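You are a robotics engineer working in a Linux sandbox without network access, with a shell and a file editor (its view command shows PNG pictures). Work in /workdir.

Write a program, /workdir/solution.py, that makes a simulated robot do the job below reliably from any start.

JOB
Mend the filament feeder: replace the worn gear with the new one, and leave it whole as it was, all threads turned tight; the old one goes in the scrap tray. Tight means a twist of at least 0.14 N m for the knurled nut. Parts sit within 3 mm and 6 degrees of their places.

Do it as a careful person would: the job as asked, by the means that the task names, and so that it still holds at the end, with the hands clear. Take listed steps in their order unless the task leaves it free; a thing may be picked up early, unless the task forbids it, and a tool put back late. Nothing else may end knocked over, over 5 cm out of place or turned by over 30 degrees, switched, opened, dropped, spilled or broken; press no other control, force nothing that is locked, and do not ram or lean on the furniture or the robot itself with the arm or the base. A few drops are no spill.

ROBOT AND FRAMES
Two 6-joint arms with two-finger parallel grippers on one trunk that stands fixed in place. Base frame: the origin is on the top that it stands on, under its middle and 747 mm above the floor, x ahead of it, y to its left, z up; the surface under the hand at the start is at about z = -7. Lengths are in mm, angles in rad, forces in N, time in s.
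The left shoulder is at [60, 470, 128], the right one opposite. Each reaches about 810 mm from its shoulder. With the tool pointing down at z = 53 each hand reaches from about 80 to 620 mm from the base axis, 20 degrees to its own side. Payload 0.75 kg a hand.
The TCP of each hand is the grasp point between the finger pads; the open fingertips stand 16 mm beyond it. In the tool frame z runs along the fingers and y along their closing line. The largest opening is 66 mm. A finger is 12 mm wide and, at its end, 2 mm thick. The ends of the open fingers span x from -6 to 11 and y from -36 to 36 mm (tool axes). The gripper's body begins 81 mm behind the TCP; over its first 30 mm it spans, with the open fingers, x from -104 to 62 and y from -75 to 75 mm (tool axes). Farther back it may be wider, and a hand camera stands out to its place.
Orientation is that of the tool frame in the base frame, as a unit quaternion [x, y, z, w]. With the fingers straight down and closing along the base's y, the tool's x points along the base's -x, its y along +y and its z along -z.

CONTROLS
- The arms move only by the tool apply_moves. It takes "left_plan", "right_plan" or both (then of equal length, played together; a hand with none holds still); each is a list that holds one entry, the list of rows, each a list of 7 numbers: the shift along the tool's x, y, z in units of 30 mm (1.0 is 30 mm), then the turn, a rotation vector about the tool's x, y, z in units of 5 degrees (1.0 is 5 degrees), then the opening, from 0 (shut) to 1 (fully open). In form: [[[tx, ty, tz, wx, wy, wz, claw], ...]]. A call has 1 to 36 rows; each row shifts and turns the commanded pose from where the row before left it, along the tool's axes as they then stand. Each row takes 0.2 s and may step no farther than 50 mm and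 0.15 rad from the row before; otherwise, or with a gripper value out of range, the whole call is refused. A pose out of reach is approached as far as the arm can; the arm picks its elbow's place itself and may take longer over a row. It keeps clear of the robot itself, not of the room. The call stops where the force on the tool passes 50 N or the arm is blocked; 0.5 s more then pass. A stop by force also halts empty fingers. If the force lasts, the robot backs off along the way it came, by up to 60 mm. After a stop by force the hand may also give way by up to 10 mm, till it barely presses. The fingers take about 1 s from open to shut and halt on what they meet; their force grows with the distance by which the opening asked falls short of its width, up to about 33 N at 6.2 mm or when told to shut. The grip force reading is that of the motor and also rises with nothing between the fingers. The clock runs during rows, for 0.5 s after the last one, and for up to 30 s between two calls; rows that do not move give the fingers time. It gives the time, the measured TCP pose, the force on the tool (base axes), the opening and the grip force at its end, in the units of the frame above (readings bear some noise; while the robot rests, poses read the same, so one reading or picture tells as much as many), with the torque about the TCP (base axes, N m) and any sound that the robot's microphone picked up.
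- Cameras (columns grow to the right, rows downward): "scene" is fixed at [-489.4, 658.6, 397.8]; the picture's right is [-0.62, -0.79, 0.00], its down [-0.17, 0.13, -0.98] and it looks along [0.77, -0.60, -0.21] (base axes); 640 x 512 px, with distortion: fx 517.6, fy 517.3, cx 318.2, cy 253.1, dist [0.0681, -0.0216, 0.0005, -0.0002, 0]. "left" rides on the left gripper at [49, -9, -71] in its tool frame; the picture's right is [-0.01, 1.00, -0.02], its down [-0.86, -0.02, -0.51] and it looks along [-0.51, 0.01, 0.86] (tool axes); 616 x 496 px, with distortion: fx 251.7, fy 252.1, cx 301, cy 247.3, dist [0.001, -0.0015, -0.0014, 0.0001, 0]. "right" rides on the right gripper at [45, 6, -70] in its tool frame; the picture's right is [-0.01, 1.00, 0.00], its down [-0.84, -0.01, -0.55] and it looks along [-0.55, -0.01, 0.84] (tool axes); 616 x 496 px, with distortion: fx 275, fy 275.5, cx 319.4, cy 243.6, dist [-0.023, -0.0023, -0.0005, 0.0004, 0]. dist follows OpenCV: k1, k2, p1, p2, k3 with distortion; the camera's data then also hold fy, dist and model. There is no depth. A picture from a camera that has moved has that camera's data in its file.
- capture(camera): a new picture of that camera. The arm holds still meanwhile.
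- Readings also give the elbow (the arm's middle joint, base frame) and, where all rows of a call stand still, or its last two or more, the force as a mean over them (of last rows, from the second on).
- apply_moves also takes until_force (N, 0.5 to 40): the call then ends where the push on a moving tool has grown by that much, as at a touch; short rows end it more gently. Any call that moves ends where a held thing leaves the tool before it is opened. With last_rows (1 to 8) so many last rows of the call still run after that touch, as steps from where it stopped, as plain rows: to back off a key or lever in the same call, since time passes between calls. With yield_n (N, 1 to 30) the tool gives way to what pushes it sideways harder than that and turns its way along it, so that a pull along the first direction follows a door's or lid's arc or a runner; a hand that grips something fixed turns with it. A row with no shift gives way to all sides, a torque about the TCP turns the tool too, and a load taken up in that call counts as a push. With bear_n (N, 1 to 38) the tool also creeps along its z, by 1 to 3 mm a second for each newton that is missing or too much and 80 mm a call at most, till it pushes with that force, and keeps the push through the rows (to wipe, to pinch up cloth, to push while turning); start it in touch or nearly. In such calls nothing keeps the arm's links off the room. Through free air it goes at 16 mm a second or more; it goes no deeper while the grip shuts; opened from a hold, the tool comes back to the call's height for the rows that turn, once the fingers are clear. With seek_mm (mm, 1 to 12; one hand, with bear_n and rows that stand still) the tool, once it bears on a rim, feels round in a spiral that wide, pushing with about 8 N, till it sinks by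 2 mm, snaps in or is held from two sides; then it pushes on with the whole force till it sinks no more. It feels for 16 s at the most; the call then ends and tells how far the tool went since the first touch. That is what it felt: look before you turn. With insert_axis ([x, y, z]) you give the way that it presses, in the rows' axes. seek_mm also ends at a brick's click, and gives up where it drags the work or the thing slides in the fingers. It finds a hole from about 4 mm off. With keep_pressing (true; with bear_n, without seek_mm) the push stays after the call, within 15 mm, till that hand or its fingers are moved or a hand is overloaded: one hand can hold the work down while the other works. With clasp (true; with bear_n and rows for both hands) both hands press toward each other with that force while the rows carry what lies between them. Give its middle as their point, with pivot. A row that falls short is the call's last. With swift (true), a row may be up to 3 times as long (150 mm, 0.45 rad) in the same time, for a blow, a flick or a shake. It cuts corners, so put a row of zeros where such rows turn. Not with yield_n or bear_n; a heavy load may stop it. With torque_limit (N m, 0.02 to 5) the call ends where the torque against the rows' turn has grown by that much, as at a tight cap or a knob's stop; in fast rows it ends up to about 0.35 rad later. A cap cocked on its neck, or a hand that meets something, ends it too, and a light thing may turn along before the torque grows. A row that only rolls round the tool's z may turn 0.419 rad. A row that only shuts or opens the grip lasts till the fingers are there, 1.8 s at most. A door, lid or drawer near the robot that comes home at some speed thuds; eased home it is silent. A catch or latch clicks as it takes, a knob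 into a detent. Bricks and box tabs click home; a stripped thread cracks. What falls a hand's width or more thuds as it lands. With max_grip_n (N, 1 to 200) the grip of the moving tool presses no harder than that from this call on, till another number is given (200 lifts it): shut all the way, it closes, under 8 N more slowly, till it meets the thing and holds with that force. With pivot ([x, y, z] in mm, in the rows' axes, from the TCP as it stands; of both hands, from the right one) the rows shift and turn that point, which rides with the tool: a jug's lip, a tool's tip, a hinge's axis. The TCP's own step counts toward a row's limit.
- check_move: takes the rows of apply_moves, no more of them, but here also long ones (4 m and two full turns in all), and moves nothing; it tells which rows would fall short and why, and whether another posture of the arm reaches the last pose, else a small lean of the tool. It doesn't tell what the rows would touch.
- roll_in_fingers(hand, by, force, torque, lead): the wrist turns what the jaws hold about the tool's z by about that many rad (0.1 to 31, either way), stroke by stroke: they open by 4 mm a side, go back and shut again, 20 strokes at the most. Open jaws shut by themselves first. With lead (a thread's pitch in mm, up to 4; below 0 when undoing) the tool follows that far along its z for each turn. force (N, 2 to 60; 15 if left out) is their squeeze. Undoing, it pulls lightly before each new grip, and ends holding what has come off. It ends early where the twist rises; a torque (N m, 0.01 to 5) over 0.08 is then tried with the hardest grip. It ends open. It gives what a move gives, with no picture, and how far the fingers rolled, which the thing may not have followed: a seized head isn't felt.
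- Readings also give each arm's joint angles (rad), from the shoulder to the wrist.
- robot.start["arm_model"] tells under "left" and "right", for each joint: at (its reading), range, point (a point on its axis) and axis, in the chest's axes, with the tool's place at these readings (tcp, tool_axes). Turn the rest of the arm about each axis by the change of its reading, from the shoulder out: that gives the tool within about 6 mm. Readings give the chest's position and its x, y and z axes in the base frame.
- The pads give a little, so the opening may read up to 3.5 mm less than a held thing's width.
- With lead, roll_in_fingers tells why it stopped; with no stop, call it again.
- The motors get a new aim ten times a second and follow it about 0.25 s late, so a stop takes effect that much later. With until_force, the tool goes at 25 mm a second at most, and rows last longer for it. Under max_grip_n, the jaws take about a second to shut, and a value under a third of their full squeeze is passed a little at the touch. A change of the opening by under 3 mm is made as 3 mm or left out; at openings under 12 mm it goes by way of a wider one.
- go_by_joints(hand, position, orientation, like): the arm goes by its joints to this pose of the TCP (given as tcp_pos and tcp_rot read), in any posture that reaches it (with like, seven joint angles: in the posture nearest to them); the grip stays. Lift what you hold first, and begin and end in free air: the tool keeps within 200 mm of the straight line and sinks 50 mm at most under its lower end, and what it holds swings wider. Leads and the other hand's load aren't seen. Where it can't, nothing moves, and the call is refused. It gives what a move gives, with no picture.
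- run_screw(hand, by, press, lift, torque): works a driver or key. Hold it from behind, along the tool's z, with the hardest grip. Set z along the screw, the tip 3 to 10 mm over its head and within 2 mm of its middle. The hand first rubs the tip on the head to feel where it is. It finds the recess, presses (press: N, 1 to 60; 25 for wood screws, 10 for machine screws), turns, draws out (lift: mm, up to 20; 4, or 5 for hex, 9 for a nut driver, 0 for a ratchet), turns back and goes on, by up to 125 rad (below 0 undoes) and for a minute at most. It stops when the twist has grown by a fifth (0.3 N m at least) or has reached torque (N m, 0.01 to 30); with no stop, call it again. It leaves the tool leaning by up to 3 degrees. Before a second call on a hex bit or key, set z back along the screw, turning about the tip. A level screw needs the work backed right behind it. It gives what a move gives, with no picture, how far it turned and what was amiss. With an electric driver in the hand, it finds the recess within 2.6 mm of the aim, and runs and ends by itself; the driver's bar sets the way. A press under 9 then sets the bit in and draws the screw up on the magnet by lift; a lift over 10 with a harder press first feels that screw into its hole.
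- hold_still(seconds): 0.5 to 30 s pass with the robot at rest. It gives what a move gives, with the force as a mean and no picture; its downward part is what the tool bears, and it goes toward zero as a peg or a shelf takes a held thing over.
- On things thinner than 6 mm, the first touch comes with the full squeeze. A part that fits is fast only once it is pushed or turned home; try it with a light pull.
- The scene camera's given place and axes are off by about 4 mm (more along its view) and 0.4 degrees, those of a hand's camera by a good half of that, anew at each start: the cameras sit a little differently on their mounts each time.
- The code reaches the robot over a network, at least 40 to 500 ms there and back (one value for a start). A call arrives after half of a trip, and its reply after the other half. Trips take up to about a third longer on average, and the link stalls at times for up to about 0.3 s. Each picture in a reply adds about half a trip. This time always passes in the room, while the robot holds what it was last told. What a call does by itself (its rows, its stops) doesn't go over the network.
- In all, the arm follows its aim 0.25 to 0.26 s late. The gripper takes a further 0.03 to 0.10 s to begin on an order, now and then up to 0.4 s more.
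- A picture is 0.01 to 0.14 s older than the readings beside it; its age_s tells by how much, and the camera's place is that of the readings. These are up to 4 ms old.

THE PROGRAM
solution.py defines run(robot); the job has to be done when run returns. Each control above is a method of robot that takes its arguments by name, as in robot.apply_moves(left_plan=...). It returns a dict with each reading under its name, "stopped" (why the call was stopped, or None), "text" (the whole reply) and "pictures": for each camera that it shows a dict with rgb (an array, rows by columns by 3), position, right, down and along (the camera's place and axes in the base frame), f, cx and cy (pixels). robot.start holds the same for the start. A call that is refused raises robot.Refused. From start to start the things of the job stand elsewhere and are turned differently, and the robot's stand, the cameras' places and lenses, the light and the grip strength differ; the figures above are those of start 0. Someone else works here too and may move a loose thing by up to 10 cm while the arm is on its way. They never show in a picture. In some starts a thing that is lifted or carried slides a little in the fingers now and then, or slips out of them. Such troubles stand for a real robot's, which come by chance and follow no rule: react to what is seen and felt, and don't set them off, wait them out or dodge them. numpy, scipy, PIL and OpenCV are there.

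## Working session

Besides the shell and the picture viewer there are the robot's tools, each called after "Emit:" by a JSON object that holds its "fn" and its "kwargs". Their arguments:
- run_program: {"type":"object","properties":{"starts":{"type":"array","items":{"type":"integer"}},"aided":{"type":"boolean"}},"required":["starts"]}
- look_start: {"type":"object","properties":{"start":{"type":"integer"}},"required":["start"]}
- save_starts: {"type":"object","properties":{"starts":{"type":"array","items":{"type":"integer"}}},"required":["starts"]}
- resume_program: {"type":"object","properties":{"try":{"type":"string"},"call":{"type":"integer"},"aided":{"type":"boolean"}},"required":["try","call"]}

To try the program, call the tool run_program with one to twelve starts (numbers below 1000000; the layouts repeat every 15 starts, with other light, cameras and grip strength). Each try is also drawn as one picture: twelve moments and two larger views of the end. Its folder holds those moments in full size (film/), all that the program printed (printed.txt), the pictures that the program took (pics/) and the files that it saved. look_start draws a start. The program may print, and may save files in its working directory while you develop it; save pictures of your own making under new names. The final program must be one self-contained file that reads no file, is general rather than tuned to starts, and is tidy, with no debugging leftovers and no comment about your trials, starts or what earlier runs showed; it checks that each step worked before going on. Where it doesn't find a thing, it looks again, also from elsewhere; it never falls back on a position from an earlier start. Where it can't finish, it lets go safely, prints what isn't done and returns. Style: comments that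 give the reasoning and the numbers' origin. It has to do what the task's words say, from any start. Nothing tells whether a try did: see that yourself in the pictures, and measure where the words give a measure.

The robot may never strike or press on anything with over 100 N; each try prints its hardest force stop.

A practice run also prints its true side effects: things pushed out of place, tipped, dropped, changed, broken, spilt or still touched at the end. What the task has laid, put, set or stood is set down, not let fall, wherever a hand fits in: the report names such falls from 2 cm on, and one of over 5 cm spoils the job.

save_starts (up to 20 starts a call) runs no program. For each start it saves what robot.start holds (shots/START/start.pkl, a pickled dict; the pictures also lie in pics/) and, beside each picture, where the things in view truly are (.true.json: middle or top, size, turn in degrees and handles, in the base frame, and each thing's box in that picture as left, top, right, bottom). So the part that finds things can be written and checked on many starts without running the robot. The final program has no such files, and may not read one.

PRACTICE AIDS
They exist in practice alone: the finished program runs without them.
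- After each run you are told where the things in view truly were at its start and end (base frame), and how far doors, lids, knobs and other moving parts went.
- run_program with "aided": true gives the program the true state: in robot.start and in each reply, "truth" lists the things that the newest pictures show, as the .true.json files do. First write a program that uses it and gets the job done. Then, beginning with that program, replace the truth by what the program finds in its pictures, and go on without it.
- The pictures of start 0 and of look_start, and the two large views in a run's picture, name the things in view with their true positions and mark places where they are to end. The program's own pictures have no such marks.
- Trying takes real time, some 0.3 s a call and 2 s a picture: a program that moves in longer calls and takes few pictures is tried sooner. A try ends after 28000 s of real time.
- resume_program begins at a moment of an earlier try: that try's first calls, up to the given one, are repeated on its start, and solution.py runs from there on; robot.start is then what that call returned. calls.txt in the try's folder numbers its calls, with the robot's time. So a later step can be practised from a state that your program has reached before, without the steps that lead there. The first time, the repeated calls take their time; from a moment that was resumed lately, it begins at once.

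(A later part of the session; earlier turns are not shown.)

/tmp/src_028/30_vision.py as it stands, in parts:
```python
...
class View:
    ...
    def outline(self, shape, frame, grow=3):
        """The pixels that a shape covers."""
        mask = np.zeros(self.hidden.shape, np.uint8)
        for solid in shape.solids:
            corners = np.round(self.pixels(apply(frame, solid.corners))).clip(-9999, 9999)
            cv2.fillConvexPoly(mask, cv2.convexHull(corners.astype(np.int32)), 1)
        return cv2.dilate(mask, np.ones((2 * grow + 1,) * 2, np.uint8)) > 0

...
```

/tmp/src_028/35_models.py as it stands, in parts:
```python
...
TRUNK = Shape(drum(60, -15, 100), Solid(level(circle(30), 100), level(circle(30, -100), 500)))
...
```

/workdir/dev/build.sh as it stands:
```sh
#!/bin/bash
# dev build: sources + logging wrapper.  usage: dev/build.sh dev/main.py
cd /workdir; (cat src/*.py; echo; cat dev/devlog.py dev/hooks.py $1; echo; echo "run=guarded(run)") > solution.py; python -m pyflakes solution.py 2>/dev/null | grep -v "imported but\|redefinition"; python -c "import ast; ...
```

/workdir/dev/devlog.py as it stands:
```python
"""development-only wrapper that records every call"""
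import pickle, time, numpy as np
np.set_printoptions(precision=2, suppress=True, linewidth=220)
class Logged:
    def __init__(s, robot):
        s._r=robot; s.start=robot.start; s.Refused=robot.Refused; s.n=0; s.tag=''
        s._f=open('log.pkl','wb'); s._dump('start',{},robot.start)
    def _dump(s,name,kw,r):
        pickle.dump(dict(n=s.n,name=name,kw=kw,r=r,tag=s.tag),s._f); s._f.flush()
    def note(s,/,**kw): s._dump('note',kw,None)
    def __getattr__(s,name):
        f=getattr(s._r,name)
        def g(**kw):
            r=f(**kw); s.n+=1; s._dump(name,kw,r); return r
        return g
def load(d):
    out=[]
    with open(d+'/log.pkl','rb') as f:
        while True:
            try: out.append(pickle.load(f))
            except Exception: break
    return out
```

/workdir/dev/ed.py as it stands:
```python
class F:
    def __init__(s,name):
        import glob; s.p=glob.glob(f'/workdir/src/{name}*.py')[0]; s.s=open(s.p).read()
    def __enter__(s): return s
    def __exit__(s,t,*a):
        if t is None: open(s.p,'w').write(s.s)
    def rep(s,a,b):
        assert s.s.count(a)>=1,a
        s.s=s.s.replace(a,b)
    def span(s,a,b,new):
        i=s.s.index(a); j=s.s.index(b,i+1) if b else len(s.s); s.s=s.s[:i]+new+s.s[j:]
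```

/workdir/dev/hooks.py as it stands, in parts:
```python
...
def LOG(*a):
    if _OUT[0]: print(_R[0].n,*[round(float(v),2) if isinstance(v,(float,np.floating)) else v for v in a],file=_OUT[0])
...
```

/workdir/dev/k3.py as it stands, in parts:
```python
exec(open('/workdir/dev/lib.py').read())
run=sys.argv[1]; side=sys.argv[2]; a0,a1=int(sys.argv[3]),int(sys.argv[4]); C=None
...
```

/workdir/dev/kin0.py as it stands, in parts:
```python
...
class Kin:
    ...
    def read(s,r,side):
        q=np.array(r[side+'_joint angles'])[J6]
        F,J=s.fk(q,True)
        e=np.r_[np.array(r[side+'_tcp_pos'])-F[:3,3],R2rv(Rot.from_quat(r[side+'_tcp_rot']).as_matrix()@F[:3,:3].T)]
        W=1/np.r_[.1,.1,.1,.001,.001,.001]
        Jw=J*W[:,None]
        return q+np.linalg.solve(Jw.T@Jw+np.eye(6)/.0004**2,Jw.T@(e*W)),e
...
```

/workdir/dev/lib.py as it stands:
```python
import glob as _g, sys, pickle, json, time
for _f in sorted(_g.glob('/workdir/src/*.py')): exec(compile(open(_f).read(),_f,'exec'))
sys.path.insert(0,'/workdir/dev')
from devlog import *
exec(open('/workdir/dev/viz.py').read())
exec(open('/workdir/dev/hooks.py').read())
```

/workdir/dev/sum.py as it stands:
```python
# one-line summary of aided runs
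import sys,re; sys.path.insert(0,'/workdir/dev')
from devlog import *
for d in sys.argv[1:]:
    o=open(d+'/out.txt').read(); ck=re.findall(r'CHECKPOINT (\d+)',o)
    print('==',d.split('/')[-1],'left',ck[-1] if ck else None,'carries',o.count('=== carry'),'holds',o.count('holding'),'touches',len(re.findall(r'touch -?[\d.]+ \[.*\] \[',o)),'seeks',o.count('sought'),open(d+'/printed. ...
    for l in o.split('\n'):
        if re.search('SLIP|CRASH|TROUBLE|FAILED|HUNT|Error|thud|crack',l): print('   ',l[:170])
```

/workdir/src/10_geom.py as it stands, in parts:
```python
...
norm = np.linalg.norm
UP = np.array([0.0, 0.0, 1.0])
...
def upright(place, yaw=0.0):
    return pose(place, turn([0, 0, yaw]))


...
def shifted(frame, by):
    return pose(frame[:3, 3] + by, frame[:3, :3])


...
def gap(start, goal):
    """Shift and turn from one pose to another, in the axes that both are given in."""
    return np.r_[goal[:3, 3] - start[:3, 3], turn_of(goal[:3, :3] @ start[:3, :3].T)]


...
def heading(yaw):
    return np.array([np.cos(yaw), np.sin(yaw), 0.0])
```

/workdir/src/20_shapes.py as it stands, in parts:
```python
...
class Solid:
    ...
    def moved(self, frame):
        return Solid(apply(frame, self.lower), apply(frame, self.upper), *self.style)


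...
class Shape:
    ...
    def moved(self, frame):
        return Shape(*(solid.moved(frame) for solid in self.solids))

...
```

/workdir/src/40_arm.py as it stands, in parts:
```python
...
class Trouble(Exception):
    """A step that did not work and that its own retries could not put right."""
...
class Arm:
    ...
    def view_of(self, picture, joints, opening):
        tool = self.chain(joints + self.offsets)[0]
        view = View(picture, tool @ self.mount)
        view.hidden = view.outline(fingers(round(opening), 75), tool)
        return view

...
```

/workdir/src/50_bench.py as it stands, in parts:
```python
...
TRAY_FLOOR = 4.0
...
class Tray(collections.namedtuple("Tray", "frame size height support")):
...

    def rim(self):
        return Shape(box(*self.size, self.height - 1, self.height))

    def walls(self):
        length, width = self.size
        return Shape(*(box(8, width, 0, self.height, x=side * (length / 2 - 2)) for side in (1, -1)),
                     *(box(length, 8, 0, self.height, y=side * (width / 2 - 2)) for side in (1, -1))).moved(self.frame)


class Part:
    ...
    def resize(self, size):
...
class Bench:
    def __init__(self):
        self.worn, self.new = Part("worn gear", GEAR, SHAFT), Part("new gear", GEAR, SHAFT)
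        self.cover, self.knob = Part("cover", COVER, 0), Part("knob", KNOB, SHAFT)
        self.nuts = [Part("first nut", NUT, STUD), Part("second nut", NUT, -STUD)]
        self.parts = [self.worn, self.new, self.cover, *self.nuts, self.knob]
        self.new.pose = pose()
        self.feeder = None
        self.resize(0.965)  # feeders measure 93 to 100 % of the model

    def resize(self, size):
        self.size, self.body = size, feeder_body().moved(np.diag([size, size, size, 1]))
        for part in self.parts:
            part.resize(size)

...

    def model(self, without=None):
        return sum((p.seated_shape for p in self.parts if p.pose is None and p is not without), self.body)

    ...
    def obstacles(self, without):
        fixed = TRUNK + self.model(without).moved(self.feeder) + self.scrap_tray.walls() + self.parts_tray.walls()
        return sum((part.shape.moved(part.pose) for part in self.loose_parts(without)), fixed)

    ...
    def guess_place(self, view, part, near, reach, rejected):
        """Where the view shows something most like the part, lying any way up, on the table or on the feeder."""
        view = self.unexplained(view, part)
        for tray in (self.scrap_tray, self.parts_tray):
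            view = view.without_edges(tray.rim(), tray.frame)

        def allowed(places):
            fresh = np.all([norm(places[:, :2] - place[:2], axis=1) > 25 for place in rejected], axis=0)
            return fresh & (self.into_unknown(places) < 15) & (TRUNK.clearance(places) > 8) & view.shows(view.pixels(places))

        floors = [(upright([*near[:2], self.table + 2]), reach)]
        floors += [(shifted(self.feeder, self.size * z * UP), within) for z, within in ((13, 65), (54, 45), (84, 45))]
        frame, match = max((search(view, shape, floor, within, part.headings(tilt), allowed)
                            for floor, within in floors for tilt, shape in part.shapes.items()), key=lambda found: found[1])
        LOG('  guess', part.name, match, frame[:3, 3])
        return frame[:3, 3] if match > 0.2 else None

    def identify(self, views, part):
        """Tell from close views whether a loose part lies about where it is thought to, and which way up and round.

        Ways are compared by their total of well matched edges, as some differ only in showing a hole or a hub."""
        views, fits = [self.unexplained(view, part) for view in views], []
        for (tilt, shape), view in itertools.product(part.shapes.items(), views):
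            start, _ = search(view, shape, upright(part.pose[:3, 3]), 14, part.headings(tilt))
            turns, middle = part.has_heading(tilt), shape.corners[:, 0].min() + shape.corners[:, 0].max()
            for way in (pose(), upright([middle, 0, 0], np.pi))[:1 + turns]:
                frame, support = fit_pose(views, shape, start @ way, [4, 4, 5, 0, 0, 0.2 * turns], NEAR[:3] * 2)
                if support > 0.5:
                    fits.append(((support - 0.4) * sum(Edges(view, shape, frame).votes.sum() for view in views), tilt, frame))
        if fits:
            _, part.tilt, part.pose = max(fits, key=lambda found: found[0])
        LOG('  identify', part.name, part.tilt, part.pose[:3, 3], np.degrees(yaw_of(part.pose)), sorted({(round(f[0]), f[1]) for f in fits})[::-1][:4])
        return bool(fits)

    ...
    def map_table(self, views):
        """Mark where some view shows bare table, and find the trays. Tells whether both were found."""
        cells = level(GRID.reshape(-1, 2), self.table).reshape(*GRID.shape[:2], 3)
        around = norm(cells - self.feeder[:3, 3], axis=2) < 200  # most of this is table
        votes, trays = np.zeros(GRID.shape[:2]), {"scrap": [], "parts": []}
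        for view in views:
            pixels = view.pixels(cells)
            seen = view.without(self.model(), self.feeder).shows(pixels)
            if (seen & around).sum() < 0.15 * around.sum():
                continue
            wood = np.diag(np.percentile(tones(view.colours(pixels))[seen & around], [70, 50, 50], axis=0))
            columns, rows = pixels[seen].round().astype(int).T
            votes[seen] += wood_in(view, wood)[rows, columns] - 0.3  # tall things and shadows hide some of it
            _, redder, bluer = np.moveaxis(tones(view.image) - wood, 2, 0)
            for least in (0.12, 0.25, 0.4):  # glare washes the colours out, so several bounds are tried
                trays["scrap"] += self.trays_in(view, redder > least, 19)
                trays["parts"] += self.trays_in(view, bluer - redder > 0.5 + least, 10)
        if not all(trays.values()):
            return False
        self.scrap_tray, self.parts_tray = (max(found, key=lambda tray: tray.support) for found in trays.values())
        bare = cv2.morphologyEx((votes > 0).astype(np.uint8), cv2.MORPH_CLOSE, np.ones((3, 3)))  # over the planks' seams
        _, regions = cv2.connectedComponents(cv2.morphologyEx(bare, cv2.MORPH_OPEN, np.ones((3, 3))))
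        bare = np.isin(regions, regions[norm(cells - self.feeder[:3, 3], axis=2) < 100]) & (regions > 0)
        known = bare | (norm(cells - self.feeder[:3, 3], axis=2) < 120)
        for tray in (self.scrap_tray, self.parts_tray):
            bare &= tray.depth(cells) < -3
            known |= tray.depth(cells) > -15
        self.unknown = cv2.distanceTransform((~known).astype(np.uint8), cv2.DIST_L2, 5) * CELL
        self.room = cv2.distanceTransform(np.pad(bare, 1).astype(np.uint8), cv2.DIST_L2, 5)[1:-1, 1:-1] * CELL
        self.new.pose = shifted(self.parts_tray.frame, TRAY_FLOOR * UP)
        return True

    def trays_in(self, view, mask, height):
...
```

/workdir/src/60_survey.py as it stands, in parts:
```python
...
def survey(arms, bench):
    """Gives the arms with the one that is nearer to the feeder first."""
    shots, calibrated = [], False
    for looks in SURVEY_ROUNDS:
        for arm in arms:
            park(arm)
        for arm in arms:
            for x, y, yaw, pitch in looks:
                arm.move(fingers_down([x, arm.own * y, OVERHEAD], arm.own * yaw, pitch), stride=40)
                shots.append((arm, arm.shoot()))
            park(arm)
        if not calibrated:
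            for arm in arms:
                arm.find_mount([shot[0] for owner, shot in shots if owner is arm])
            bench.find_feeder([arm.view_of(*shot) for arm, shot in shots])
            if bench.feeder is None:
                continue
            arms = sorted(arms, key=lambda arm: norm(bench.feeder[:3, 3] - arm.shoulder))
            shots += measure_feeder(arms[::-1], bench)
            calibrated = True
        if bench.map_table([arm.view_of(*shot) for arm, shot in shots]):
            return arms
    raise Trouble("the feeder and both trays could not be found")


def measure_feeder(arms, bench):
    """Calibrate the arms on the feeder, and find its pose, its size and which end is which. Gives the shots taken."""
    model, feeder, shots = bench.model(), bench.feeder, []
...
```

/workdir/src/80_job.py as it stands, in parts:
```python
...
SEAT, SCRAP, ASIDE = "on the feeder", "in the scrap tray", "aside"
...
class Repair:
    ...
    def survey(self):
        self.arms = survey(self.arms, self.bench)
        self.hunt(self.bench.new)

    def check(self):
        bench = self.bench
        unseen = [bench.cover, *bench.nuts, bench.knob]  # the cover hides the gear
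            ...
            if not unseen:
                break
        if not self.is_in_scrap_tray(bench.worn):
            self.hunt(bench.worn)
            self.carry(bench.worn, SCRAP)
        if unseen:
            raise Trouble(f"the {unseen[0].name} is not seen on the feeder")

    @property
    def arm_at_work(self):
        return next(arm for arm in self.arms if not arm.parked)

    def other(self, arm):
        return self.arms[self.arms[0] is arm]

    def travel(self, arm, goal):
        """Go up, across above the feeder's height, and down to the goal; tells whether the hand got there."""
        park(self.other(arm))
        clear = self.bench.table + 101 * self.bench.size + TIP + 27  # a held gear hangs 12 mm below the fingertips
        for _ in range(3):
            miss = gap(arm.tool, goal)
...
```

```bash
cd /workdir && cat >> dev/lib.py <<'E'
class Replayer:
    """a robot that gives the logged replies again"""
    class Refused(Exception): pass
    def __init__(s,run,upto=10**9):
        s.L=[]
        with open(f'/workdir/runs/{run}/log.pkl','rb') as f:
            while True:
                try: e=pickle.load(f)
                except Exception: break
                if e['name']!='note': s.L.append(e)
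                if e['n']>=upto: break
        s.start=s.L[0]['r']; s.n=0
    def __getattr__(s,name):
        def g(**kw):
            s.n+=1; assert s.L[s.n]['name']==name,(s.n,name); return s.L[s.n]['r']
        return g
E
cat > dev/tray1.py <<'E'
exec(open('/workdir/dev/lib.py').read())
t0=Bench.trays_in
for run in sys.argv[1:]:
    found=[]
    def ti(self,v,m,h):
        r=list(t0(self,v,m,h)); found.extend(r); return r
    Bench.trays_in=ti
    rb=Replayer(run,60); rp=Repair(rb); survey(rp.arms,rp.bench)
    out={}
    for t in found:
        k=next((k for k in out if k[0]==t.height and norm(np.subtract(k[1:],t.frame[:2,3]))<25),(t.height,*np.round(t.frame[:2,3]).astype(int).tolist()))
        out.setdefault(k,[]).append(round(float(t.support),2))
    print(run,rp.bench.feeder[:2,3],{k:(len(v),max(v)) for k,v in out.items()},flush=True)
E
export OMP_NUM_THREADS=1; (python dev/tray1.py 033_start125 029_start110 033_start128 029_start113 033_start118 033_start133 029_start103 028_start13 033_start111 033_start112 033_start114 > /tmp/o1 2>&1 &) ; python dev/tray1.py 033_start115 033_start116 033_start117 033_start119 033_start120 029_start107 029_start108 029_start109 029_start106 028_start2 028_start4; sleep 20; cat /tmp/o1
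```

```text
033_start115 [123.84 -50.64] {(19, 656, 31): (1, 0.75), (10, 299, 124): (24, 0.99), (19, 202, -269): (16, 1.0)}
033_start116 [123.74  66.02] {(19, 690, -42): (1, 0.84), (19, 279, -119): (27, 0.99), (10, 268, 267): (24, 1.0)}
033_start117 [ 322.9  -101.15] {(10, 300, 130): (9, 1.0), (19, 197, -225): (6, 0.97), (10, 325, -92): (1, 0.76)}
033_start119 [133.96  60.45] {(19, 201, 280): (18, 1.0), (10, 117, -117): (14, 0.87)}
033_start120 [149.22 -93.31] {(10, 292, 103): (21, 0.99), (19, 635, -133): (1, 0.8), (19, 238, -267): (24, 0.99)}
029_start107 [310.81 -23.75] {(19, 661, 103): (1, 0.79), (19, 170, -193): (14, 0.98), (10, 240, 175): (12, 1.0), (10, 297, -1): (1, 0.68), (10, 216, 165): (3, 0.57)}
029_start108 [169.55   4.49] {(19, 627, 81): (1, 0.8), (10, 275, 261): (21, 1.0), (19, 683, 83): (1, 0.8), (10, 172, 4): (4, 0.94), (19, 220, -160): (21, 0.97)}
029_start109 [147.03  97.66] {(19, 50, 273): (7, 0.99), (10, 86, -133): (3, 0.75), (10, 36, -135): (2, 0.82)}
029_start106 [135.25  52.62] {(10, 256, -132): (24, 1.0), (19, 27, 235): (2, 1.0), (19, 143, 36): (1, 0.54)}
028_start2 [310.41 -23.35] {(19, 654, 101): (1, 0.81), (19, 172, -193): (12, 0.99), (10, 241, 175): (12, 0.99), (10, 207, 160): (3, 0.69)}
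028_start4 [147.64  97.62] {(19, 55, 275): (7, 0.97), (10, 37, -134): (2, 0.85), (10, -11, -136): (1, 0.58)}
033_start125 [121.61 -93.73] {(19, 232, 25): (19, 0.99), (10, 125, -94): (1, 0.92)}
029_start110 [121.71 -94.96] {(19, 233, 23): (18, 0.92), (10, -69, -167): (3, 0.83), (10, -51, -142): (3, 0.61)}
033_start128 [136.14 -69.59] {(10, -18, -181): (3, 0.74), (10, -45, -177): (6, 1.0), (19, 252, 12): (15, 0.92)}
029_start113 [134.47 -69.31] {(19, 255, 16): (18, 0.91), (10, -46, -175): (3, 1.0)}
033_start118 [145.39 -89.63] {(19, 239, 91): (26, 0.98), (10, 149, -89): (3, 0.91), (10, -29, -184): (9, 1.0)}
033_start133 [142.67 -89.15] {(19, 250, 94): (20, 0.95), (10, -33, -184): (6, 1.0), (10, -15, -162): (3, 0.66)}
029_start103 [142.7  -88.75] {(19, 237, 90): (19, 0.97), (10, -17, -192): (9, 1.0)}
028_start13 [145.36 -88.03] {(19, 237, 91): (20, 0.93), (10, -31, -183): (9, 1.0)}
033_start111 [152.8    5.13] {(10, 275, 227): (9, 1.0), (19, 665, 80): (1, 0.8), (19, 273, -133): (21, 0.98), (10, 249, 218): (12, 0.99)}
033_start112 [194.12  54.86] {(19, 36, 174): (6, 1.0), (10, 252, -156): (24, 1.0)}
033_start114 [317.9  -72.01] {(10, 240, 126): (6, 1.0), (19, 231, -290): (8, 0.99), (19, 790, -187): (1, 0.67)}
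```

```bash
cd /workdir && cat src/45_calibration.py && cat > /tmp/e.py <<'E'
exec(open('dev/ed.py').read())
with F('50') as f:
    f.rep("""        self.feeder = None
        self.resize(0.965)""","""        self.feeder = self.scrap_tray = self.parts_tray = None
        self.resize(0.965)""")
    f.rep('''    def model(self, without=None):''','''    @property
    def trays(self):
        return [tray for tray in (self.scrap_tray, self.parts_tray) if tray]

    def model(self, without=None):''')
    f.rep("fixed = TRUNK + self.model(without).moved(self.feeder) + self.scrap_tray.walls() + self.parts_tray.walls()",
          "fixed = sum((tray.walls() for tray in self.trays), TRUNK + self.model(without).moved(self.feeder))")
    f.rep("for tray in (self.scrap_tray, self.parts_tray):\n","for tray in self.trays:\n")
    f.rep('find the trays. Tells whether both were found."""','find the trays."""')
    f.rep("""        if not all(trays.values()):
            return False
        self.scrap_tray, self.parts_tray = (max(found, key=lambda tray: tray.support) for found in trays.values())
""","""        self.scrap_tray, self.parts_tray = (max(found, key=lambda tray: tray.merit(found), default=None) for found in trays.values())
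""")
    f.rep("""        self.new.pose = shifted(self.parts_tray.frame, TRAY_FLOOR * UP)
        return True
""","""        self.new.pose = self.parts_tray.frame if self.parts_tray else self.feeder  # where the search for it begins
""")
    f.rep("""that have a tray's size and outline.\"\"\"""","""that have a tray's size and outline, other than the feeder's foot.\"\"\"""")
    f.rep("                if support > 0.5:\n                    yield Tray","                if support > 0.5 and norm(middle - self.feeder[:2, 3]) > 60:\n                    yield Tray")
    f.rep('''    def rim(self):''','''    def merit(self, sightings):
        """A real tray is seen at the same place time and again; a drawing of one on the leaflet is not."""
        return self.support + 0.1 * min(sum(norm(gap(self.frame, other.frame)[:2]) < 30 for other in sightings), 3)

    def rim(self):''')
with F('60') as f:
    f.rep("""    shots, calibrated = [], False
""","""    shots, calibrated, bench.feeder = [], False, None
    for arm in arms:
        arm.offsets = np.zeros(6)
""")
    f.rep("""        if bench.map_table([arm.view_of(*shot) for arm, shot in shots]):
            return arms
    raise Trouble("the feeder and both trays could not be found")
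""","""        bench.map_table([arm.view_of(*shot) for arm, shot in shots])
        if bench.scrap_tray and bench.parts_tray:
            break
    if not (calibrated and bench.scrap_tray):
        raise Trouble(f"the {'scrap tray' if calibrated else 'feeder'} is nowhere to be seen")
    return arms
""")
with F('80') as f:
    f.rep("""        self.arms = survey(self.arms, self.bench)
""","""        try:
            self.arms = survey(self.arms, self.bench)
        except Trouble:  # something may have been moved meanwhile
            self.arms = survey(self.arms, self.bench)
""")
E
python /tmp/e.py; cat > dev/inject2.py <<'E'
# dev: falsify the belief about the feeder and the scrap tray, as if they had been moved
_rng=[None]; _carry0=Repair.carry; _put0=Repair.put_on; _n=[0]
def _shift(fr,yaw):
    r=_rng[0]
    while True:
        d=r.uniform(30,100)*heading(r.uniform(0,6.3))
        if 150<norm((fr[:3,3]+d)[:2])<350 and fr[0,3]+d[0]>40: break
    return shifted(fr,d)@upright([0,0,0],r.uniform(-yaw,yaw))
def _carry(self,part,where):
    b=self.bench
    if _rng[0] is None: _rng[0]=np.random.default_rng(int(abs(b.feeder[0,3])*1000))
    if part.pose is None and _rng[0].random()<0.3: b.feeder=_shift(b.feeder,0.35); LOG('INJECTED FEEDER',b.feeder[:3,3])
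    if where is SCRAP: b.scrap_tray=b.scrap_tray._replace(frame=_shift(b.scrap_tray.frame,0.35)); LOG('INJECTED TRAY',b.scrap_tray.frame[:3,3])
    return _carry0(self,part,where)
def _put(self,part,grasp):
    b=self.bench
    if _rng[0].random()<0.3: b.feeder=_shift(b.feeder,0.35); LOG('INJECTED FEEDER',b.feeder[:3,3])
    return _put0(self,part,grasp)
Repair.carry=_carry; Repair.put_on=_put
E
dev/build.sh dev/inject2.py
```

```text
# How far the joints' readings are from their true angles (measured spread), and how well
# the feeder's x, y, z, yaw and size are known before the calibration.
OFFSET_SPREAD = [0.015, 0.012, 0.012, 0.05, 0.025, 0.05]
FEEDER_SPREAD = [30, 30, 6, 0.2, 0.03]


def calibrate(arms, sightings, feeder):
    """Find the arms' joint offsets from views of the feeder, which stands upright and still.

    sightings lists (arm, joints, the feeder's pose in the camera's frame).
    Gives the feeder's pose, its size relative to the model, and each view's error in mm."""
    top = pose([0, 0, 90])  # where the work is done, and where the pictures fix the pose best

    def errors(x):
        size = np.diag([1, 1, 1, 1 + x[4]])  # a larger feeder that looks the same is farther away
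        for arm, offsets in zip(arms, x[5:].reshape(-1, 6)):
            arm.offsets = offsets
        return np.array([gap(feeder @ upright(x[:3], x[3]) @ top,
                             arm.chain(joints + arm.offsets)[0] @ arm.mount @ pose((seen @ size)[:3, 3], seen[:3, :3]) @ top)
                         for arm, joints, seen in sightings])

    def misfit(state):
        scaled = (errors(state * spread) / [0.3, 0.3, 0.3, 0.004, 0.004, 0.003]).ravel()
        return np.r_[scaled / (1 + (scaled / 2) ** 2) ** 0.25, state]  # damps the pull of a bad view

    spread = np.array(FEEDER_SPREAD + OFFSET_SPREAD * len(arms))
    x = least_squares(misfit, np.zeros(len(spread))).x * spread
    return feeder @ upright(x[:3], x[3]), 1 + x[4], norm(errors(x)[:, :3], axis=1)
```

Emit:
{"fn": "run_program", "kwargs": {"starts": [125,136,137,139,141,144,146,149], "aided": true}}

```text
start 125: the program ran to its end; ended at 1322 s after 672 calls; force stops 0; side effects: none; picture: runs/034_start125/film.png
truly, at the start (base frame, mm): feeder body middle [124.0, -91.0, 46.0], turned 64.0 degrees; idler bearing middle [116.0, -107.0, 58.0], turned 64.0 degrees; feeder cover middle [124.0, -91.0, 77.0], turned 64.0 degrees; knurled nut middle [107.0, -124.0, 88.0], turned 173.0 degrees; knurled nut middle [140.0, -57.0, 87.0], turned 64.0 degrees; feed knob middle [125.0, -89.0, 91.0], turned 64.0 degrees; worn gear middle [125.0, -89.0, 61.0], turned 64.0 degrees; scrap tray top [231.0, 27.0, 3.0], turned 49.0 degrees; toy crab middle [326.0, 383.0, 11.0], turned 172.0 degrees; clicker case middle [417.0, 273.0, 9.0], turned 109.0 degrees
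truly, at the end (base frame, mm): feeder body middle [126.0, -96.0, 46.0], turned 63.0 degrees; idler bearing middle [118.0, -112.0, 58.0], turned 63.0 degrees; new gear middle [127.0, -94.0, 61.0], turned 107.0 degrees; feeder cover middle [126.0, -96.0, 77.0], turned 63.0 degrees; knurled nut middle [109.0, -129.0, 87.0], turned 144.0 degrees; knurled nut middle [143.0, -63.0, 87.0], turned -51.0 degrees; feed knob middle [127.0, -94.0, 91.0], turned 64.0 degrees; worn gear middle [231.0, 24.0, 12.0], turned 67.0 degrees; scrap tray top [231.0, 29.0, 3.0], turned 49.0 degrees; toy crab middle [326.0, 383.0, 11.0], turned 172.0 degrees; clicker case middle [417.0, 273.0, 9.0], turned 109.0 degrees

start 136: the program ran to its end; ended at 1290 s after 672 calls; force stops 0; side effects: none; picture: runs/034_start136/film.png
truly, at the start (base frame, mm): feeder body middle [138.0, 52.0, 40.0], turned 109.0 degrees; idler bearing middle [144.0, 34.0, 51.0], turned 109.0 degrees; new gear middle [249.0, -97.0, 6.0], turned -110.0 degrees; feeder cover middle [138.0, 52.0, 71.0], turned 109.0 degrees; knurled nut middle [150.0, 16.0, 82.0], turned 109.0 degrees; knurled nut middle [126.0, 88.0, 82.0], turned -62.0 degrees; feed knob middle [137.0, 54.0, 85.0], turned 109.0 degrees; worn gear middle [137.0, 54.0, 55.0], turned 109.0 degrees; scrap tray top [22.0, 236.0, -4.0], turned 122.0 degrees; parts tray middle [242.0, -154.0, -3.0], turned 144.0 degrees; scrap tray middle [22.0, 236.0, 2.0], turned 122.0 degrees
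truly, at the end (base frame, mm): feeder body middle [139.0, 61.0, 40.0], turned 96.0 degrees; idler bearing middle [141.0, 43.0, 51.0], turned 96.0 degrees; new gear middle [139.0, 63.0, 55.0], turned -102.0 degrees; feeder cover middle [139.0, 61.0, 71.0], turned 96.0 degrees; knurled nut middle [143.0, 23.0, 82.0], turned -88.0 degrees; knurled nut middle [135.0, 98.0, 82.0], turned -177.0 degrees; feed knob middle [139.0, 63.0, 85.0], turned 96.0 degrees; worn gear middle [23.0, 234.0, 6.0], turned 78.0 degrees; scrap tray top [22.0, 236.0, -4.0], turned 122.0 degrees; parts tray middle [242.0, -154.0, -3.0], turned 144.0 degrees; scrap tray middle [22.0, 236.0, 2.0], turned 122.0 degrees

start 137: the program ran to its end; ended at 1588 s after 777 calls; force stops 0; side effects: none; picture: runs/034_start137/film.png
truly, at the start (base frame, mm): feeder body middle [309.0, -21.0, 39.0], turned -59.0 degrees; idler bearing middle [300.0, -5.0, 50.0], turned -59.0 degrees; new gear middle [195.0, 129.0, 5.0], turned 31.0 degrees; feeder cover middle [309.0, -21.0, 70.0], turned -59.0 degrees; knurled nut middle [290.0, 11.0, 81.0], turned 74.0 degrees; knurled nut middle [329.0, -53.0, 80.0], turned -59.0 degrees; feed knob middle [310.0, -22.0, 84.0], turned -59.0 degrees; worn gear middle [310.0, -22.0, 54.0], turned -59.0 degrees; leaflet middle [534.0, 76.0, 124.0], turned -87.0 degrees; parts tray middle [235.0, 178.0, -4.0], turned -68.0 degrees; scrap tray middle [165.0, -194.0, 1.0], turned -61.0 degrees; clicker case middle [231.0, -470.0, 1.0], turned -3.0 degrees; toy crab middle [372.0, -492.0, 3.0], turned 38.0 degrees
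truly, at the end (base frame, mm): feeder body middle [306.0, -20.0, 39.0], turned -64.0 degrees; idler bearing middle [298.0, -4.0, 50.0], turned -64.0 degrees; new gear middle [307.0, -22.0, 54.0], turned 70.0 degrees; feeder cover middle [306.0, -19.0, 70.0], turned -64.0 degrees; knurled nut middle [289.0, 14.0, 80.0], turned 115.0 degrees; knurled nut middle [322.0, -54.0, 80.0], turned -129.0 degrees; feed knob middle [307.0, -22.0, 84.0], turned -64.0 degrees; clicker case middle [231.0, -470.0, 1.0], turned -3.0 degrees; toy crab middle [372.0, -492.0, 3.0], turned 38.0 degrees; parts tray middle [235.0, 178.0, -4.0], turned -68.0 degrees; scrap tray middle [165.0, -194.0, 1.0], turned -61.0 degrees

start 139: the program ran to its end; ended at 1888 s after 963 calls; force stops 0; side effects: none; picture: runs/034_start139/film.png
truly, at the start (base frame, mm): feeder body middle [151.0, 99.0, 38.0], turned 81.0 degrees; idler bearing middle [148.0, 82.0, 49.0], turned 81.0 degrees; new gear middle [95.0, -96.0, 5.0], turned -50.0 degrees; feeder cover middle [151.0, 99.0, 69.0], turned 81.0 degrees; knurled nut middle [145.0, 63.0, 79.0], turned 81.0 degrees; knurled nut middle [156.0, 135.0, 79.0], turned -17.0 degrees; feed knob middle [151.0, 101.0, 82.0], turned 81.0 degrees; worn gear middle [151.0, 101.0, 53.0], turned 81.0 degrees; scrap tray top [35.0, 276.0, -4.0], turned 98.0 degrees; clicker case middle [169.0, 601.0, 3.0], turned 176.0 degrees; scrap tray middle [35.0, 276.0, 1.0], turned 98.0 degrees
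truly, at the end (base frame, mm): feeder body middle [147.0, 103.0, 38.0], turned 81.0 degrees; idler bearing middle [144.0, 86.0, 49.0], turned 81.0 degrees; new gear middle [147.0, 106.0, 53.0], turned -55.0 degrees; feeder cover middle [147.0, 103.0, 69.0], turned 81.0 degrees; knurled nut middle [182.0, -43.0, 2.0], turned 75.0 degrees; knurled nut middle [153.0, 140.0, 79.0], turned -161.0 degrees; feed knob middle [293.0, 142.0, -1.0], turned 91.0 degrees; worn gear middle [35.0, 275.0, 5.0], turned 99.0 degrees; scrap tray top [35.0, 275.0, -4.0], turned 98.0 degrees; clicker case middle [169.0, 601.0, 3.0], turned 176.0 degrees; scrap tray middle [35.0, 275.0, 1.0], turned 98.0 degrees
Stopped: the second nut could not be put on the feeder. Not done: screw the second nut on tight; press the knob back on; check the work.

start 141: the program ran to its end; ended at 3356 s after 1209 calls; force stops 0; side effects: none; picture: runs/034_start141/film.png
truly, at the start (base frame, mm): feeder body middle [152.0, 5.0, 36.0], turned -24.0 degrees; idler bearing middle [137.0, 12.0, 47.0], turned -24.0 degrees; new gear middle [211.0, 192.0, 4.0], turned 82.0 degrees; feeder cover middle [152.0, 5.0, 66.0], turned -24.0 degrees; knurled nut middle [120.0, 19.0, 77.0], turned 121.0 degrees; knurled nut middle [185.0, -10.0, 76.0], turned -24.0 degrees; feed knob middle [154.0, 4.0, 79.0], turned -24.0 degrees; worn gear middle [154.0, 4.0, 51.0], turned -24.0 degrees; scrap tray top [271.0, -137.0, -6.0], turned -76.0 degrees; leaflet middle [521.0, 61.0, 123.0], turned -72.0 degrees; scrap tray middle [271.0, -137.0, 1.0], turned -76.0 degrees; parts tray middle [252.0, 219.0, -4.0], turned -80.0 degrees
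truly, at the end (base frame, mm): feeder body middle [152.0, 5.0, 36.0], turned -25.0 degrees; idler bearing middle [137.0, 13.0, 47.0], turned -25.0 degrees; new gear middle [154.0, 4.0, 51.0], turned -160.0 degrees; feeder cover middle [426.0, -202.0, -6.0], turned -1.0 degrees; knurled nut middle [160.0, -143.0, -4.0], turned -22.0 degrees; knurled nut middle [90.0, -129.0, -4.0], turned 138.0 degrees; feed knob middle [282.0, 82.0, -3.0], turned -16.0 degrees; worn gear middle [273.0, -136.0, 4.0], turned -91.0 degrees; scrap tray top [271.0, -137.0, -6.0], turned -76.0 degrees; clicker case middle [214.0, -410.0, 2.0], turned -23.0 degrees; toy crab middle [421.0, -507.0, 1.0], turned 41.0 degrees; parts tray middle [252.0, 220.0, -4.0], turned -80.0 degrees; scrap tray middle [271.0, -137.0, 1.0], turned -76.0 degrees
Stopped: the cover could not be put on the feeder. Not done: put the cover back; screw the first nut on tight; screw the second nut on tight; press the knob back on; check the work.

start 144: the program ran to its end; ended at 1461 s after 683 calls; force stops 0; side effects: none; picture: runs/034_start144/film.png
truly, at the start (base frame, mm): feeder body middle [317.0, -67.0, 38.0], turned -50.0 degrees; idler bearing middle [305.0, -53.0, 49.0], turned -50.0 degrees; new gear middle [192.0, 120.0, 4.0], turned -16.0 degrees; feeder cover middle [317.0, -67.0, 69.0], turned -50.0 degrees; knurled nut middle [292.0, -39.0, 80.0], turned 171.0 degrees; knurled nut middle [341.0, -95.0, 79.0], turned 54.0 degrees; feed knob middle [318.0, -69.0, 82.0], turned -50.0 degrees; worn gear middle [318.0, -69.0, 53.0], turned -50.0 degrees; scrap tray top [228.0, -288.0, -6.0], turned -70.0 degrees; parts tray middle [235.0, 132.0, -5.0], turned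 -94.0 degrees; leaflet middle [545.0, -114.0, 123.0], turned -84.0 degrees; scrap tray middle [228.0, -288.0, 0.0], turned -70.0 degrees
truly, at the end (base frame, mm): feeder body middle [311.0, -71.0, 38.0], turned -48.0 degrees; idler bearing middle [299.0, -58.0, 49.0], turned -47.0 degrees; new gear middle [312.0, -73.0, 53.0], turned 25.0 degrees; feeder cover middle [311.0, -72.0, 68.0], turned -48.0 degrees; knurled nut middle [286.0, -43.0, 79.0], turned -157.0 degrees; knurled nut middle [336.0, -98.0, 79.0], turned 39.0 degrees; feed knob middle [313.0, -72.0, 82.0], turned -49.0 degrees; worn gear middle [228.0, -289.0, 4.0], turned -101.0 degrees; scrap tray top [228.0, -288.0, -6.0], turned -70.0 degrees; scrap tray middle [228.0, -288.0, 0.0], turned -70.0 degrees; toy crab middle [334.0, -534.0, 2.0], turned -29.0 degrees; clicker case middle [244.0, -558.0, 0.0], turned -46.0 degrees; parts tray middle [235.0, 132.0, -5.0], turned -94.0 degrees; leaflet middle [545.0, -114.0, 123.0], turned -84.0 degrees

start 146: the program ran to its end; ended at 1462 s after 709 calls; force stops 0; side effects: none; picture: runs/034_start146/film.png
truly, at the start (base frame, mm): feeder body middle [125.0, 65.0, 40.0], turned -83.0 degrees; idler bearing middle [123.0, 83.0, 52.0], turned -83.0 degrees; new gear middle [200.0, 232.0, 7.0], turned 151.0 degrees; feeder cover middle [125.0, 65.0, 71.0], turned -83.0 degrees; knurled nut middle [121.0, 102.0, 82.0], turned -83.0 degrees; knurled nut middle [130.0, 28.0, 82.0], turned 119.0 degrees; feed knob middle [126.0, 64.0, 85.0], turned -83.0 degrees; worn gear middle [126.0, 64.0, 56.0], turned -83.0 degrees; scrap tray top [265.0, -130.0, -3.0], turned -75.0 degrees; toy crab middle [457.0,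 -388.0, 4.0], turned -22.0 degrees; clicker case middle [190.0, -378.0, 4.0], turned -17.0 degrees; parts tray middle [259.0, 266.0, -2.0], turned -95.0 degrees; scrap tray middle [265.0, -130.0, 3.0], turned -75.0 degrees; leaflet middle [555.0, -18.0, 125.0], turned -89.0 degrees
truly, at the end (base frame, mm): feeder body middle [126.0, 68.0, 40.0], turned -84.0 degrees; idler bearing middle [124.0, 86.0, 52.0], turned -84.0 degrees; new gear middle [126.0, 67.0, 56.0], turned 127.0 degrees; feeder cover middle [125.0, 69.0, 71.0], turned -84.0 degrees; knurled nut middle [121.0, 105.0, 82.0], turned 155.0 degrees; knurled nut middle [130.0, 31.0, 82.0], turned 23.0 degrees; feed knob middle [126.0, 66.0, 85.0], turned -84.0 degrees; worn gear middle [263.0, -132.0, 7.0], turned -105.0 degrees; scrap tray top [265.0, -130.0, -3.0], turned -75.0 degrees; clicker case middle [190.0, -378.0, 4.0], turned -17.0 degrees; parts tray middle [259.0, 266.0, -2.0], turned -95.0 degrees; toy crab middle [457.0, -388.0, 4.0], turned -22.0 degrees; scrap tray middle [265.0, -130.0, 3.0], turned -75.0 degrees

start 149: the program ran to its end; ended at 1433 s after 707 calls; force stops 0; side effects: none; picture: runs/034_start149/film.png
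truly, at the start (base frame, mm): feeder body middle [130.0, 58.0, 44.0], turned 78.0 degrees; idler bearing middle [126.0, 41.0, 55.0], turned 78.0 degrees; new gear middle [157.0, -90.0, 13.0], turned -98.0 degrees; feeder cover middle [130.0, 58.0, 74.0], turned 78.0 degrees; knurled nut middle [122.0, 23.0, 84.0], turned -127.0 degrees; knurled nut middle [137.0, 92.0, 84.0], turned -19.0 degrees; feed knob middle [130.0, 60.0, 87.0], turned 78.0 degrees; worn gear middle [130.0, 60.0, 59.0], turned 78.0 degrees; scrap tray top [197.0, 280.0, 3.0], turned 94.0 degrees; parts tray middle [105.0, -137.0, 4.0], turned 81.0 degrees; scrap tray middle [197.0, 280.0, 9.0], turned 94.0 degrees; clicker case middle [325.0, 522.0, 10.0], turned -172.0 degrees
truly, at the end (base frame, mm): feeder body middle [128.0, 54.0, 44.0], turned 75.0 degrees; idler bearing middle [124.0, 37.0, 55.0], turned 75.0 degrees; new gear middle [129.0, 56.0, 59.0], turned -85.0 degrees; feeder cover middle [129.0, 54.0, 74.0], turned 75.0 degrees; knurled nut middle [119.0, 20.0, 83.0], turned 160.0 degrees; knurled nut middle [137.0, 88.0, 83.0], turned -130.0 degrees; feed knob middle [129.0, 56.0, 87.0], turned 76.0 degrees; worn gear middle [198.0, 276.0, 12.0], turned 109.0 degrees; scrap tray top [197.0, 279.0, 3.0], turned 94.0 degrees; clicker case middle [325.0, 522.0, 10.0], turned -172.0 degrees; scrap tray middle [197.0, 279.0, 9.0], turned 94.0 degrees; toy crab middle [147.0, 600.0, 11.0], turned 122.0 degrees; parts tray middle [105.0, -137.0, 4.0], turned 81.0 degrees
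```

```bash
cd /workdir && python dev/sum.py runs/034*; grep -c INJECTED runs/034*/out.txt | tr '\n' ' '; echo; awk '/CHECKPOINT 3/{f=1} f' runs/034_start139/out.txt | tr -s ' ' | cut -c1-130 | head -48; echo ......; awk '/CHECKPOINT 5/{f=1} f' runs/034_start141/out.txt | tr -s ' ' | cut -c1-130 | head -60
```

```text
== 034_start125 left 0 carries 10 holds 0 touches 5 seeks 0 
    56 HUNT new gear [ -71.64 -172.02   -3.63]
    342   refit FAILED 0.34
    524   refit FAILED 0.21
== 034_start136 left 0 carries 11 holds 1 touches 5 seeks 0 
    37 HUNT new gear [ 245.36 -148.98  -10.92]
    108   refit FAILED 0.17
    112   refit FAILED 0.18
== 034_start137 left 0 carries 12 holds 0 touches 5 seeks 0 
    37 HUNT new gear [238.71 175.73 -12.2 ]
    308   refit FAILED 0.1
    397   refit FAILED 0.08
    401   refit FAILED 0.13
    407   refit FAILED 0.08
    449   refit FAILED 0.13
    744   refit FAILED 0.19
== 034_start139 left 3 carries 25 holds 1 touches 3 seeks 0 Stopped: the second nut could not be put on the feeder. Not done: screw the second nut on tight; press the knob back on; check the work.
    37 HUNT new gear [  36.2  -135.8   -10.12]
    318 SLIP second nut [136.83  64.11  90.37]
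    332 HUNT second nut [137.5   63.63  70.16]
    561   refit FAILED 0.19
    962 TROUBLE Traceback (most recent call last):
== 034_start141 left 5 carries 25 holds 1 touches 1 seeks 0 Stopped: the cover could not be put on the feeder. Not done: put the cover back; screw the first nut on tight; screw the second nut on tight; press th
    37 HUNT new gear [251.81 219.77 -11.  ]
    105   refit FAILED 0.17
    306   refit FAILED 0.32
    313   refit FAILED 0.42
    331 SLIP cover [144.05  52.4  124.75]
    346 HUNT cover [146.09  52.96 -10.94]
    424 SLIP new gear [208.37 192.96  67.3 ]
    453   refit FAILED 0.16
    455   refit FAILED 0.18
    457   refit FAILED 0.16
    513 HUNT new gear [284.87  19.84  -9.51]
    544   refit FAILED 0.1
    576   refit FAILED 0.27
    578   refit FAILED 0.22
    581   refit FAILED 0.34
    620   refit FAILED 0.2
    622   refit FAILED 0.25
    626   refit FAILED 0.34
    665   refit FAILED 0.19
    667   refit FAILED 0.25
    670   refit FAILED 0.31
    710   refit FAILED 0.15
    713   refit FAILED 0.16
    717   refit FAILED 0.13
    756   refit FAILED 0.1
    758   refit FAILED 0.19
    761   refit FAILED 0.11
    813   refit FAILED 0.06
    815   refit FAILED 0.11
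    817   refit FAILED 0.06
    856   refit FAILED 0.14
    859   refit FAILED 0.12
    862   refit FAILED 0.13
    904   refit FAILED 0.09
    907   refit FAILED 0.13
    910   refit FAILED 0.09
    949   refit FAILED 0.1
    952   refit FAILED 0.12
    955   refit FAILED 0.11
    994   refit FAILED 0.1
    997   refit FAILED 0.13
    1000   refit FAILED 0.09
    1043   refit FAILED 0.14
    1045   refit FAILED 0.11
    1048   refit FAILED 0.12
    1088   refit FAILED 0.14
    1090   refit FAILED 0.1
    1093   refit FAILED 0.13
    1133   refit FAILED 0.12
    1135   refit FAILED 0.13
    1138   refit FAILED 0.14
    1178   refit FAILED 0.13
    1180   refit FAILED 0.12
    1182   refit FAILED 0.13
    1208 TROUBLE Traceback (most recent call last):
== 034_start144 left 0 carries 12 holds 1 touches 5 seeks 0 
    37 HUNT new gear [240.4  126.97  -9.67]
    103   refit FAILED 0.32
    271   refit FAILED 0.3
    278   refit FAILED 0.42
    366   refit FAILED 0.28
    397   refit FAILED 0.13
== 034_start146 left 0 carries 12 holds 1 touches 5 seeks 0 
    37 HUNT new gear [257.09 268.54  -8.32]
    106   refit FAILED 0.27
    392   refit FAILED 0.12
== 034_start149 left 0 carries 11 holds 1 touches 5 seeks 0 
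    37 HUNT new gear [ 110.12 -129.56   -2.75]
    279   refit FAILED 0.1
    286   refit FAILED 0.39
    289   refit FAILED 0.41
    292   refit FAILED 0.35
    292 HUNT cover [131.57  57.99  66.18]
    435   refit FAILED 0.14
    667   refit FAILED 0.17
runs/034_start125/out.txt:3 runs/034_start136/out.txt:2 runs/034_start137/out.txt:4 runs/034_start139/out.txt:2 runs/034_start141/out.txt:9 runs/034_start144/out.txt:5 runs/034_start146/out.txt:3 runs/034_start149/out.txt:4 
704 CHECKPOINT 3
704 === carry second nut on the feeder 180
704 plan 30.34 right -0.79 180 345 [175. -45. -9.58] t 1123.5
709 locate second nut 12 0.67 [ 62.75 -40.65 -10.68] [-0.15 -3.95 1.4 ]
714 settle 5 [-0.15 0.75 -0.19]
716 locate second nut 12 0.69 [ 63.31 -40.4 -10.21] [0.56 0.24 0.47]
717 settle 1 [ 0.35 -0.49 -1. ]
718 grip True 18.7 [ 9.2 0. 18.57]
724 in hand second nut 0.01 0.62 [-0.06 -0.11 -0.44 0.01 0.08 -0.08] [-0.96 -0.11 22.8 ]
727 set down -1.58 [1.6 2.5 0.2]
731 locate second nut 8 0.68 [174.5 -44.69 -11.33] [-0.07 -0.01 -0.27]
731 === carry second nut on the feeder 90
731 no plan
731 plan 0.21 right 0.0 270 75 [175. -45. -9.58] t 1479.8
736 locate second nut 12 0.7 [174.16 -43.73 -10.97] [-0.34 0.95 0.36]
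738 locate second nut 12 0.68 [174.05 -44.31 -10.76] [-0.11 -0.58 0.21]
740 settle 2 [ 0.86 -0.66 0.98]
741 grip True 12.2 [ 2.42 0. 18.98]
743 in hand second nut 0.01 0.64 [-0.54 2.23 0.33 0.13 -0.01 0.33] [ 1.88 2.22 19.3 ]
746 set down -1.42 [-0.8 -2.2 -0.9]
750 locate second nut 8 0.7 [173.87 -48.43 -10.38] [-0.61 -0.1 0.35]
750 === carry second nut on the feeder 90
750 no plan
750 plan 0.21 right 0.0 270 75 [175. -45. -9.58] t 1520.2
752 locate second nut 12 0.71 [173.77 -48.61 -10.18] [-0.1 -0.18 0.2 ]
754 locate second nut 12 0.68 [173.61 -48.7 -10.57] [-0.16 -0.09 -0.4 ]
758 settle 4 [0.55 0.83 0.49]
759 grip True 12.2 [ 1.19 0. 19.52]
761 in hand second nut 0.01 0.68 [-0.08 2.19 0.09 0.09 -0.01 0.34] [ 1.11 2.18 19.61]
764 set down -0.88 [-0.1 0.4 3.4]
768 locate second nut 8 0.67 [173.62 -45.51 -10.03] [-0.19 0.08 0.42]
768 === carry second nut on the feeder 90
768 no plan
768 plan 0.21 right 0.0 270 75 [175. -45. -9.58] t 1549.7
770 locate second nut 12 0.69 [173.5 -45.54 -10.02] [-0.11 -0.04 0.01]
772 locate second nut 12 0.69 [173.55 -45.92 -10.28] [ 0.05 -0.38 -0.26]
774 settle 2 [-0.29 0.31 -0.47]
775 grip True 12.2 [ 1.25 0. 20.56]
777 in hand second nut 0.01 0.68 [-0.47 2.17 0.65 0.08 -0. 0.21] [ 0.78 2.15 21.21]
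780 set down -1.5 [ 0.1 -1.4 2. ]
784 locate second nut 8 0.71 [174.83 -44.94 -10.58] [-0.3 -0.27 0.51]
784 === carry second nut on the feeder 90
784 no plan
784 plan 0.21 right 0.0 270 75 [175. -45. -9.58] t 1577.5
786 locate second nut 12 0.53 [174.06 -48.63 -10.37] [-0.76 -3.69 0.21]
788 settle 2 [0.17 0.38 0.61]
790 locate second nut 12 0.67 [175.08 -45.16 -10.5 ] [ 1.02 3.47 -0.13]
795 settle 5 [ 0.61 -0.71 -0.55]
......
563 CHECKPOINT 5
563 === carry cover on the feeder 0
563 plan 1.7 left 0.0 0 0 [152.01 6.43 59.64] t 1111.3
568 locate cover 12 0.63 [160.96 113.62 -10.37] [ 0.07 0.51 -0.24]
570 locate cover 12 0.6 [160.85 113.76 -10.53] [-0.1 0.14 -0.17]
571 settle 1 [ 0.45 0.49 -0.15]
572 grip True 33.1 [ 1.97 0. 17.53]
572 INJECTED FEEDER [245.31 -21.14 -11.61]
576 in hand cover 0.01 0.72 [-0.31 0.09 0.2 0.02 0.02 -0.05] [ 1.66 0.09 17.73]
576 refit FAILED 0.27
578 in hand cover 0.01 0.73 [ 0.02 0.01 -0.01 0.05 -0.01 -0. ] [ 1.67 0.09 17.72]
578 refit FAILED 0.22
581 in hand cover 0.01 0.73 [-0.02 -0.01 -0. 0.01 0.03 0.03] [ 1.66 0.09 17.72]
581 refit FAILED 0.34
586 in hand cover 0.01 0.63 [ 0.02 0.02 0.04 0.02 -0.13 0.02] [ 1.67 0.1 17.76]
589 set down 0.78 [ 0.5 -1.3 3.5]
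607 identify cover 0 [ 79.39 157.02 -10.43] -74.91 [(179, 0), (178, 0), (165, 0)]
607 === carry cover on the feeder 0
607 plan 2.55 left 0.0 0 0 [245.31 -21.14 59.64] t 1462.5
612 locate cover 12 0.65 [ 79.76 157.39 -10.69] [ 0.38 0.37 -0.26]
614 locate cover 12 0.61 [ 79.66 157.44 -10.54] [-0.1 0.05 0.15]
615 settle 1 [-0.28 0.86 1.15]
616 grip True 33.1 [ 2.72 0. 16.33]
620 in hand cover 0.01 0.72 [0.05 0.04 0.08 0.01 0.15 0.06] [ 2.78 0.04 16.41]
620 refit FAILED 0.2
622 in hand cover 0.01 0.73 [ 0. -0. -0.02 -0. 0.02 -0.01] [ 2.79 0.04 16.39]
622 refit FAILED 0.25
626 in hand cover 0.01 0.72 [-0. 0. 0.01 0.02 0.03 0.02] [ 2.79 0.04 16.4 ]
626 refit FAILED 0.34
631 in hand cover 0.01 0.65 [ 0.04 0.02 0.01 0.01 -0.09 -0. ] [ 2.82 0.06 16.41]
634 set down 0.9 [0.1 1.1 6.4]
652 identify cover 0 [ 80.67 155.3 -9.8 ] -75.51 [(182, 0), (166, 0)]
652 === carry cover on the feeder 0
652 plan 4.55 left 0.0 0 0 [245.31 -21.14 59.64] t 1601.5
657 locate cover 12 0.63 [ 80.88 155.64 -10.44] [ 0.21 0.34 -0.63]
659 locate cover 12 0.64 [ 81.03 155.77 -10.63] [ 0.15 0.14 -0.19]
660 settle 1 [ 0.66 0.51 -0.39]
661 grip True 33.1 [ 2.27 0. 17.77]
665 in hand cover 0.01 0.71 [-0.05 0.08 0.19 0. 0.07 -0.01] [ 2.23 0.08 17.96]
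665 refit FAILED 0.19
667 in hand cover 0.01 0.72 [ 0.01 -0. -0.04 0.01 0.03 -0.01] [ 2.24 0.08 17.91]
667 refit FAILED 0.25
670 in hand cover 0.01 0.73 [-0.02 0. 0.04 0.01 0. 0.01] [ 2.22 0.08 17.96]
670 refit FAILED 0.31
675 in hand cover 0.01 0.64 [ 0.05 0.02 0. -0.03 -0.1 -0. ] [ 2.27 0.1 17.96]
678 set down 0.72 [-0.2 0.5 5.7]
696 identify cover 0 [ 79.74 153.89 -10.19] -75.49 [(180, 0), (165, 0)]
696 === carry cover on the feeder 0
696 plan 6.55 left 0.0 0 0 [245.31 -21.14 59.64] t 1739.9
701 locate cover 12 0.64 [ 79.98 154.38 -10.72] [ 0.24 0.49 -0.53]
703 locate cover 12 0.67 [ 79.88 154.21 -10.78] [-0.1 -0.17 -0.06]
704 settle 1 [ 0.1 0.37 -0.5 ]
705 grip True 33.1 [ 2.05 0. 17.95]
705 INJECTED FEEDER [262.34 -58.1 -11.61]
710 in hand cover 0.01 0.73 [0.18 0.08 0.04 0.01 0.01 0.03] [ 2.23 0.08 17.99]
710 refit FAILED 0.15
713 in hand cover 0.01 0.72 [ 0.01 -0.01 -0.05 0.01 0.05 -0.01] [ 2.25 0.07 17.94]
713 refit FAILED 0.16
717 in hand cover 0.01 0.73 [-0. 0. 0.05 0. -0.06 0.02] [ 2.24 0.08 17.99]
717 refit FAILED 0.13
```

```bash
cd /workdir && grep -E "worn gear|tray" runs/034_start137/out.txt | tr -s ' ' | cut -c1-130 | tail -12
```

```text
342 === carry worn gear in the scrap tray 0
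346 on peg worn gear 0.66 [ 0.07 -0.03 1.13]
352 on peg worn gear 0.63 [0.01 0.03 0.78]
360 draw worn gear 3.07 [ 2.2 4.6 -4.3] pop
366 tray 0.23 [ 6.2 -3.1] [-1.5 -5.03 0.05 -0.01 -0.04]
366 tray 0.83 [46.51 72.86] [ 0.34 0.79 -0. -0.02 -0.01]
370 in hand worn gear 0.01 0.55 [-0.41 -0.05 0.8 -0.03 0.08 -0. ] [ 1.95 -0.04 27.08]
377 locate worn gear 8 0.65 [ 166.1 -197.31 -7.43] [-0.14 0.25 -0.04]
381 tray 0.83 [0. 0.] [-0.7 0.63 -0. 0.01 -0. ]
381 locate worn gear 8 0.69 [ 166.65 -196.52 -7.56] [ 0.55 0.79 -0.13]
776 tray 0.83 [0. 0.] [-0.67 -0.33 0. -0. -0. ]
776 locate worn gear 8 0.7 [ 166.32 -197.14 -7.62] [-0.34 -0.62 -0.06]
```

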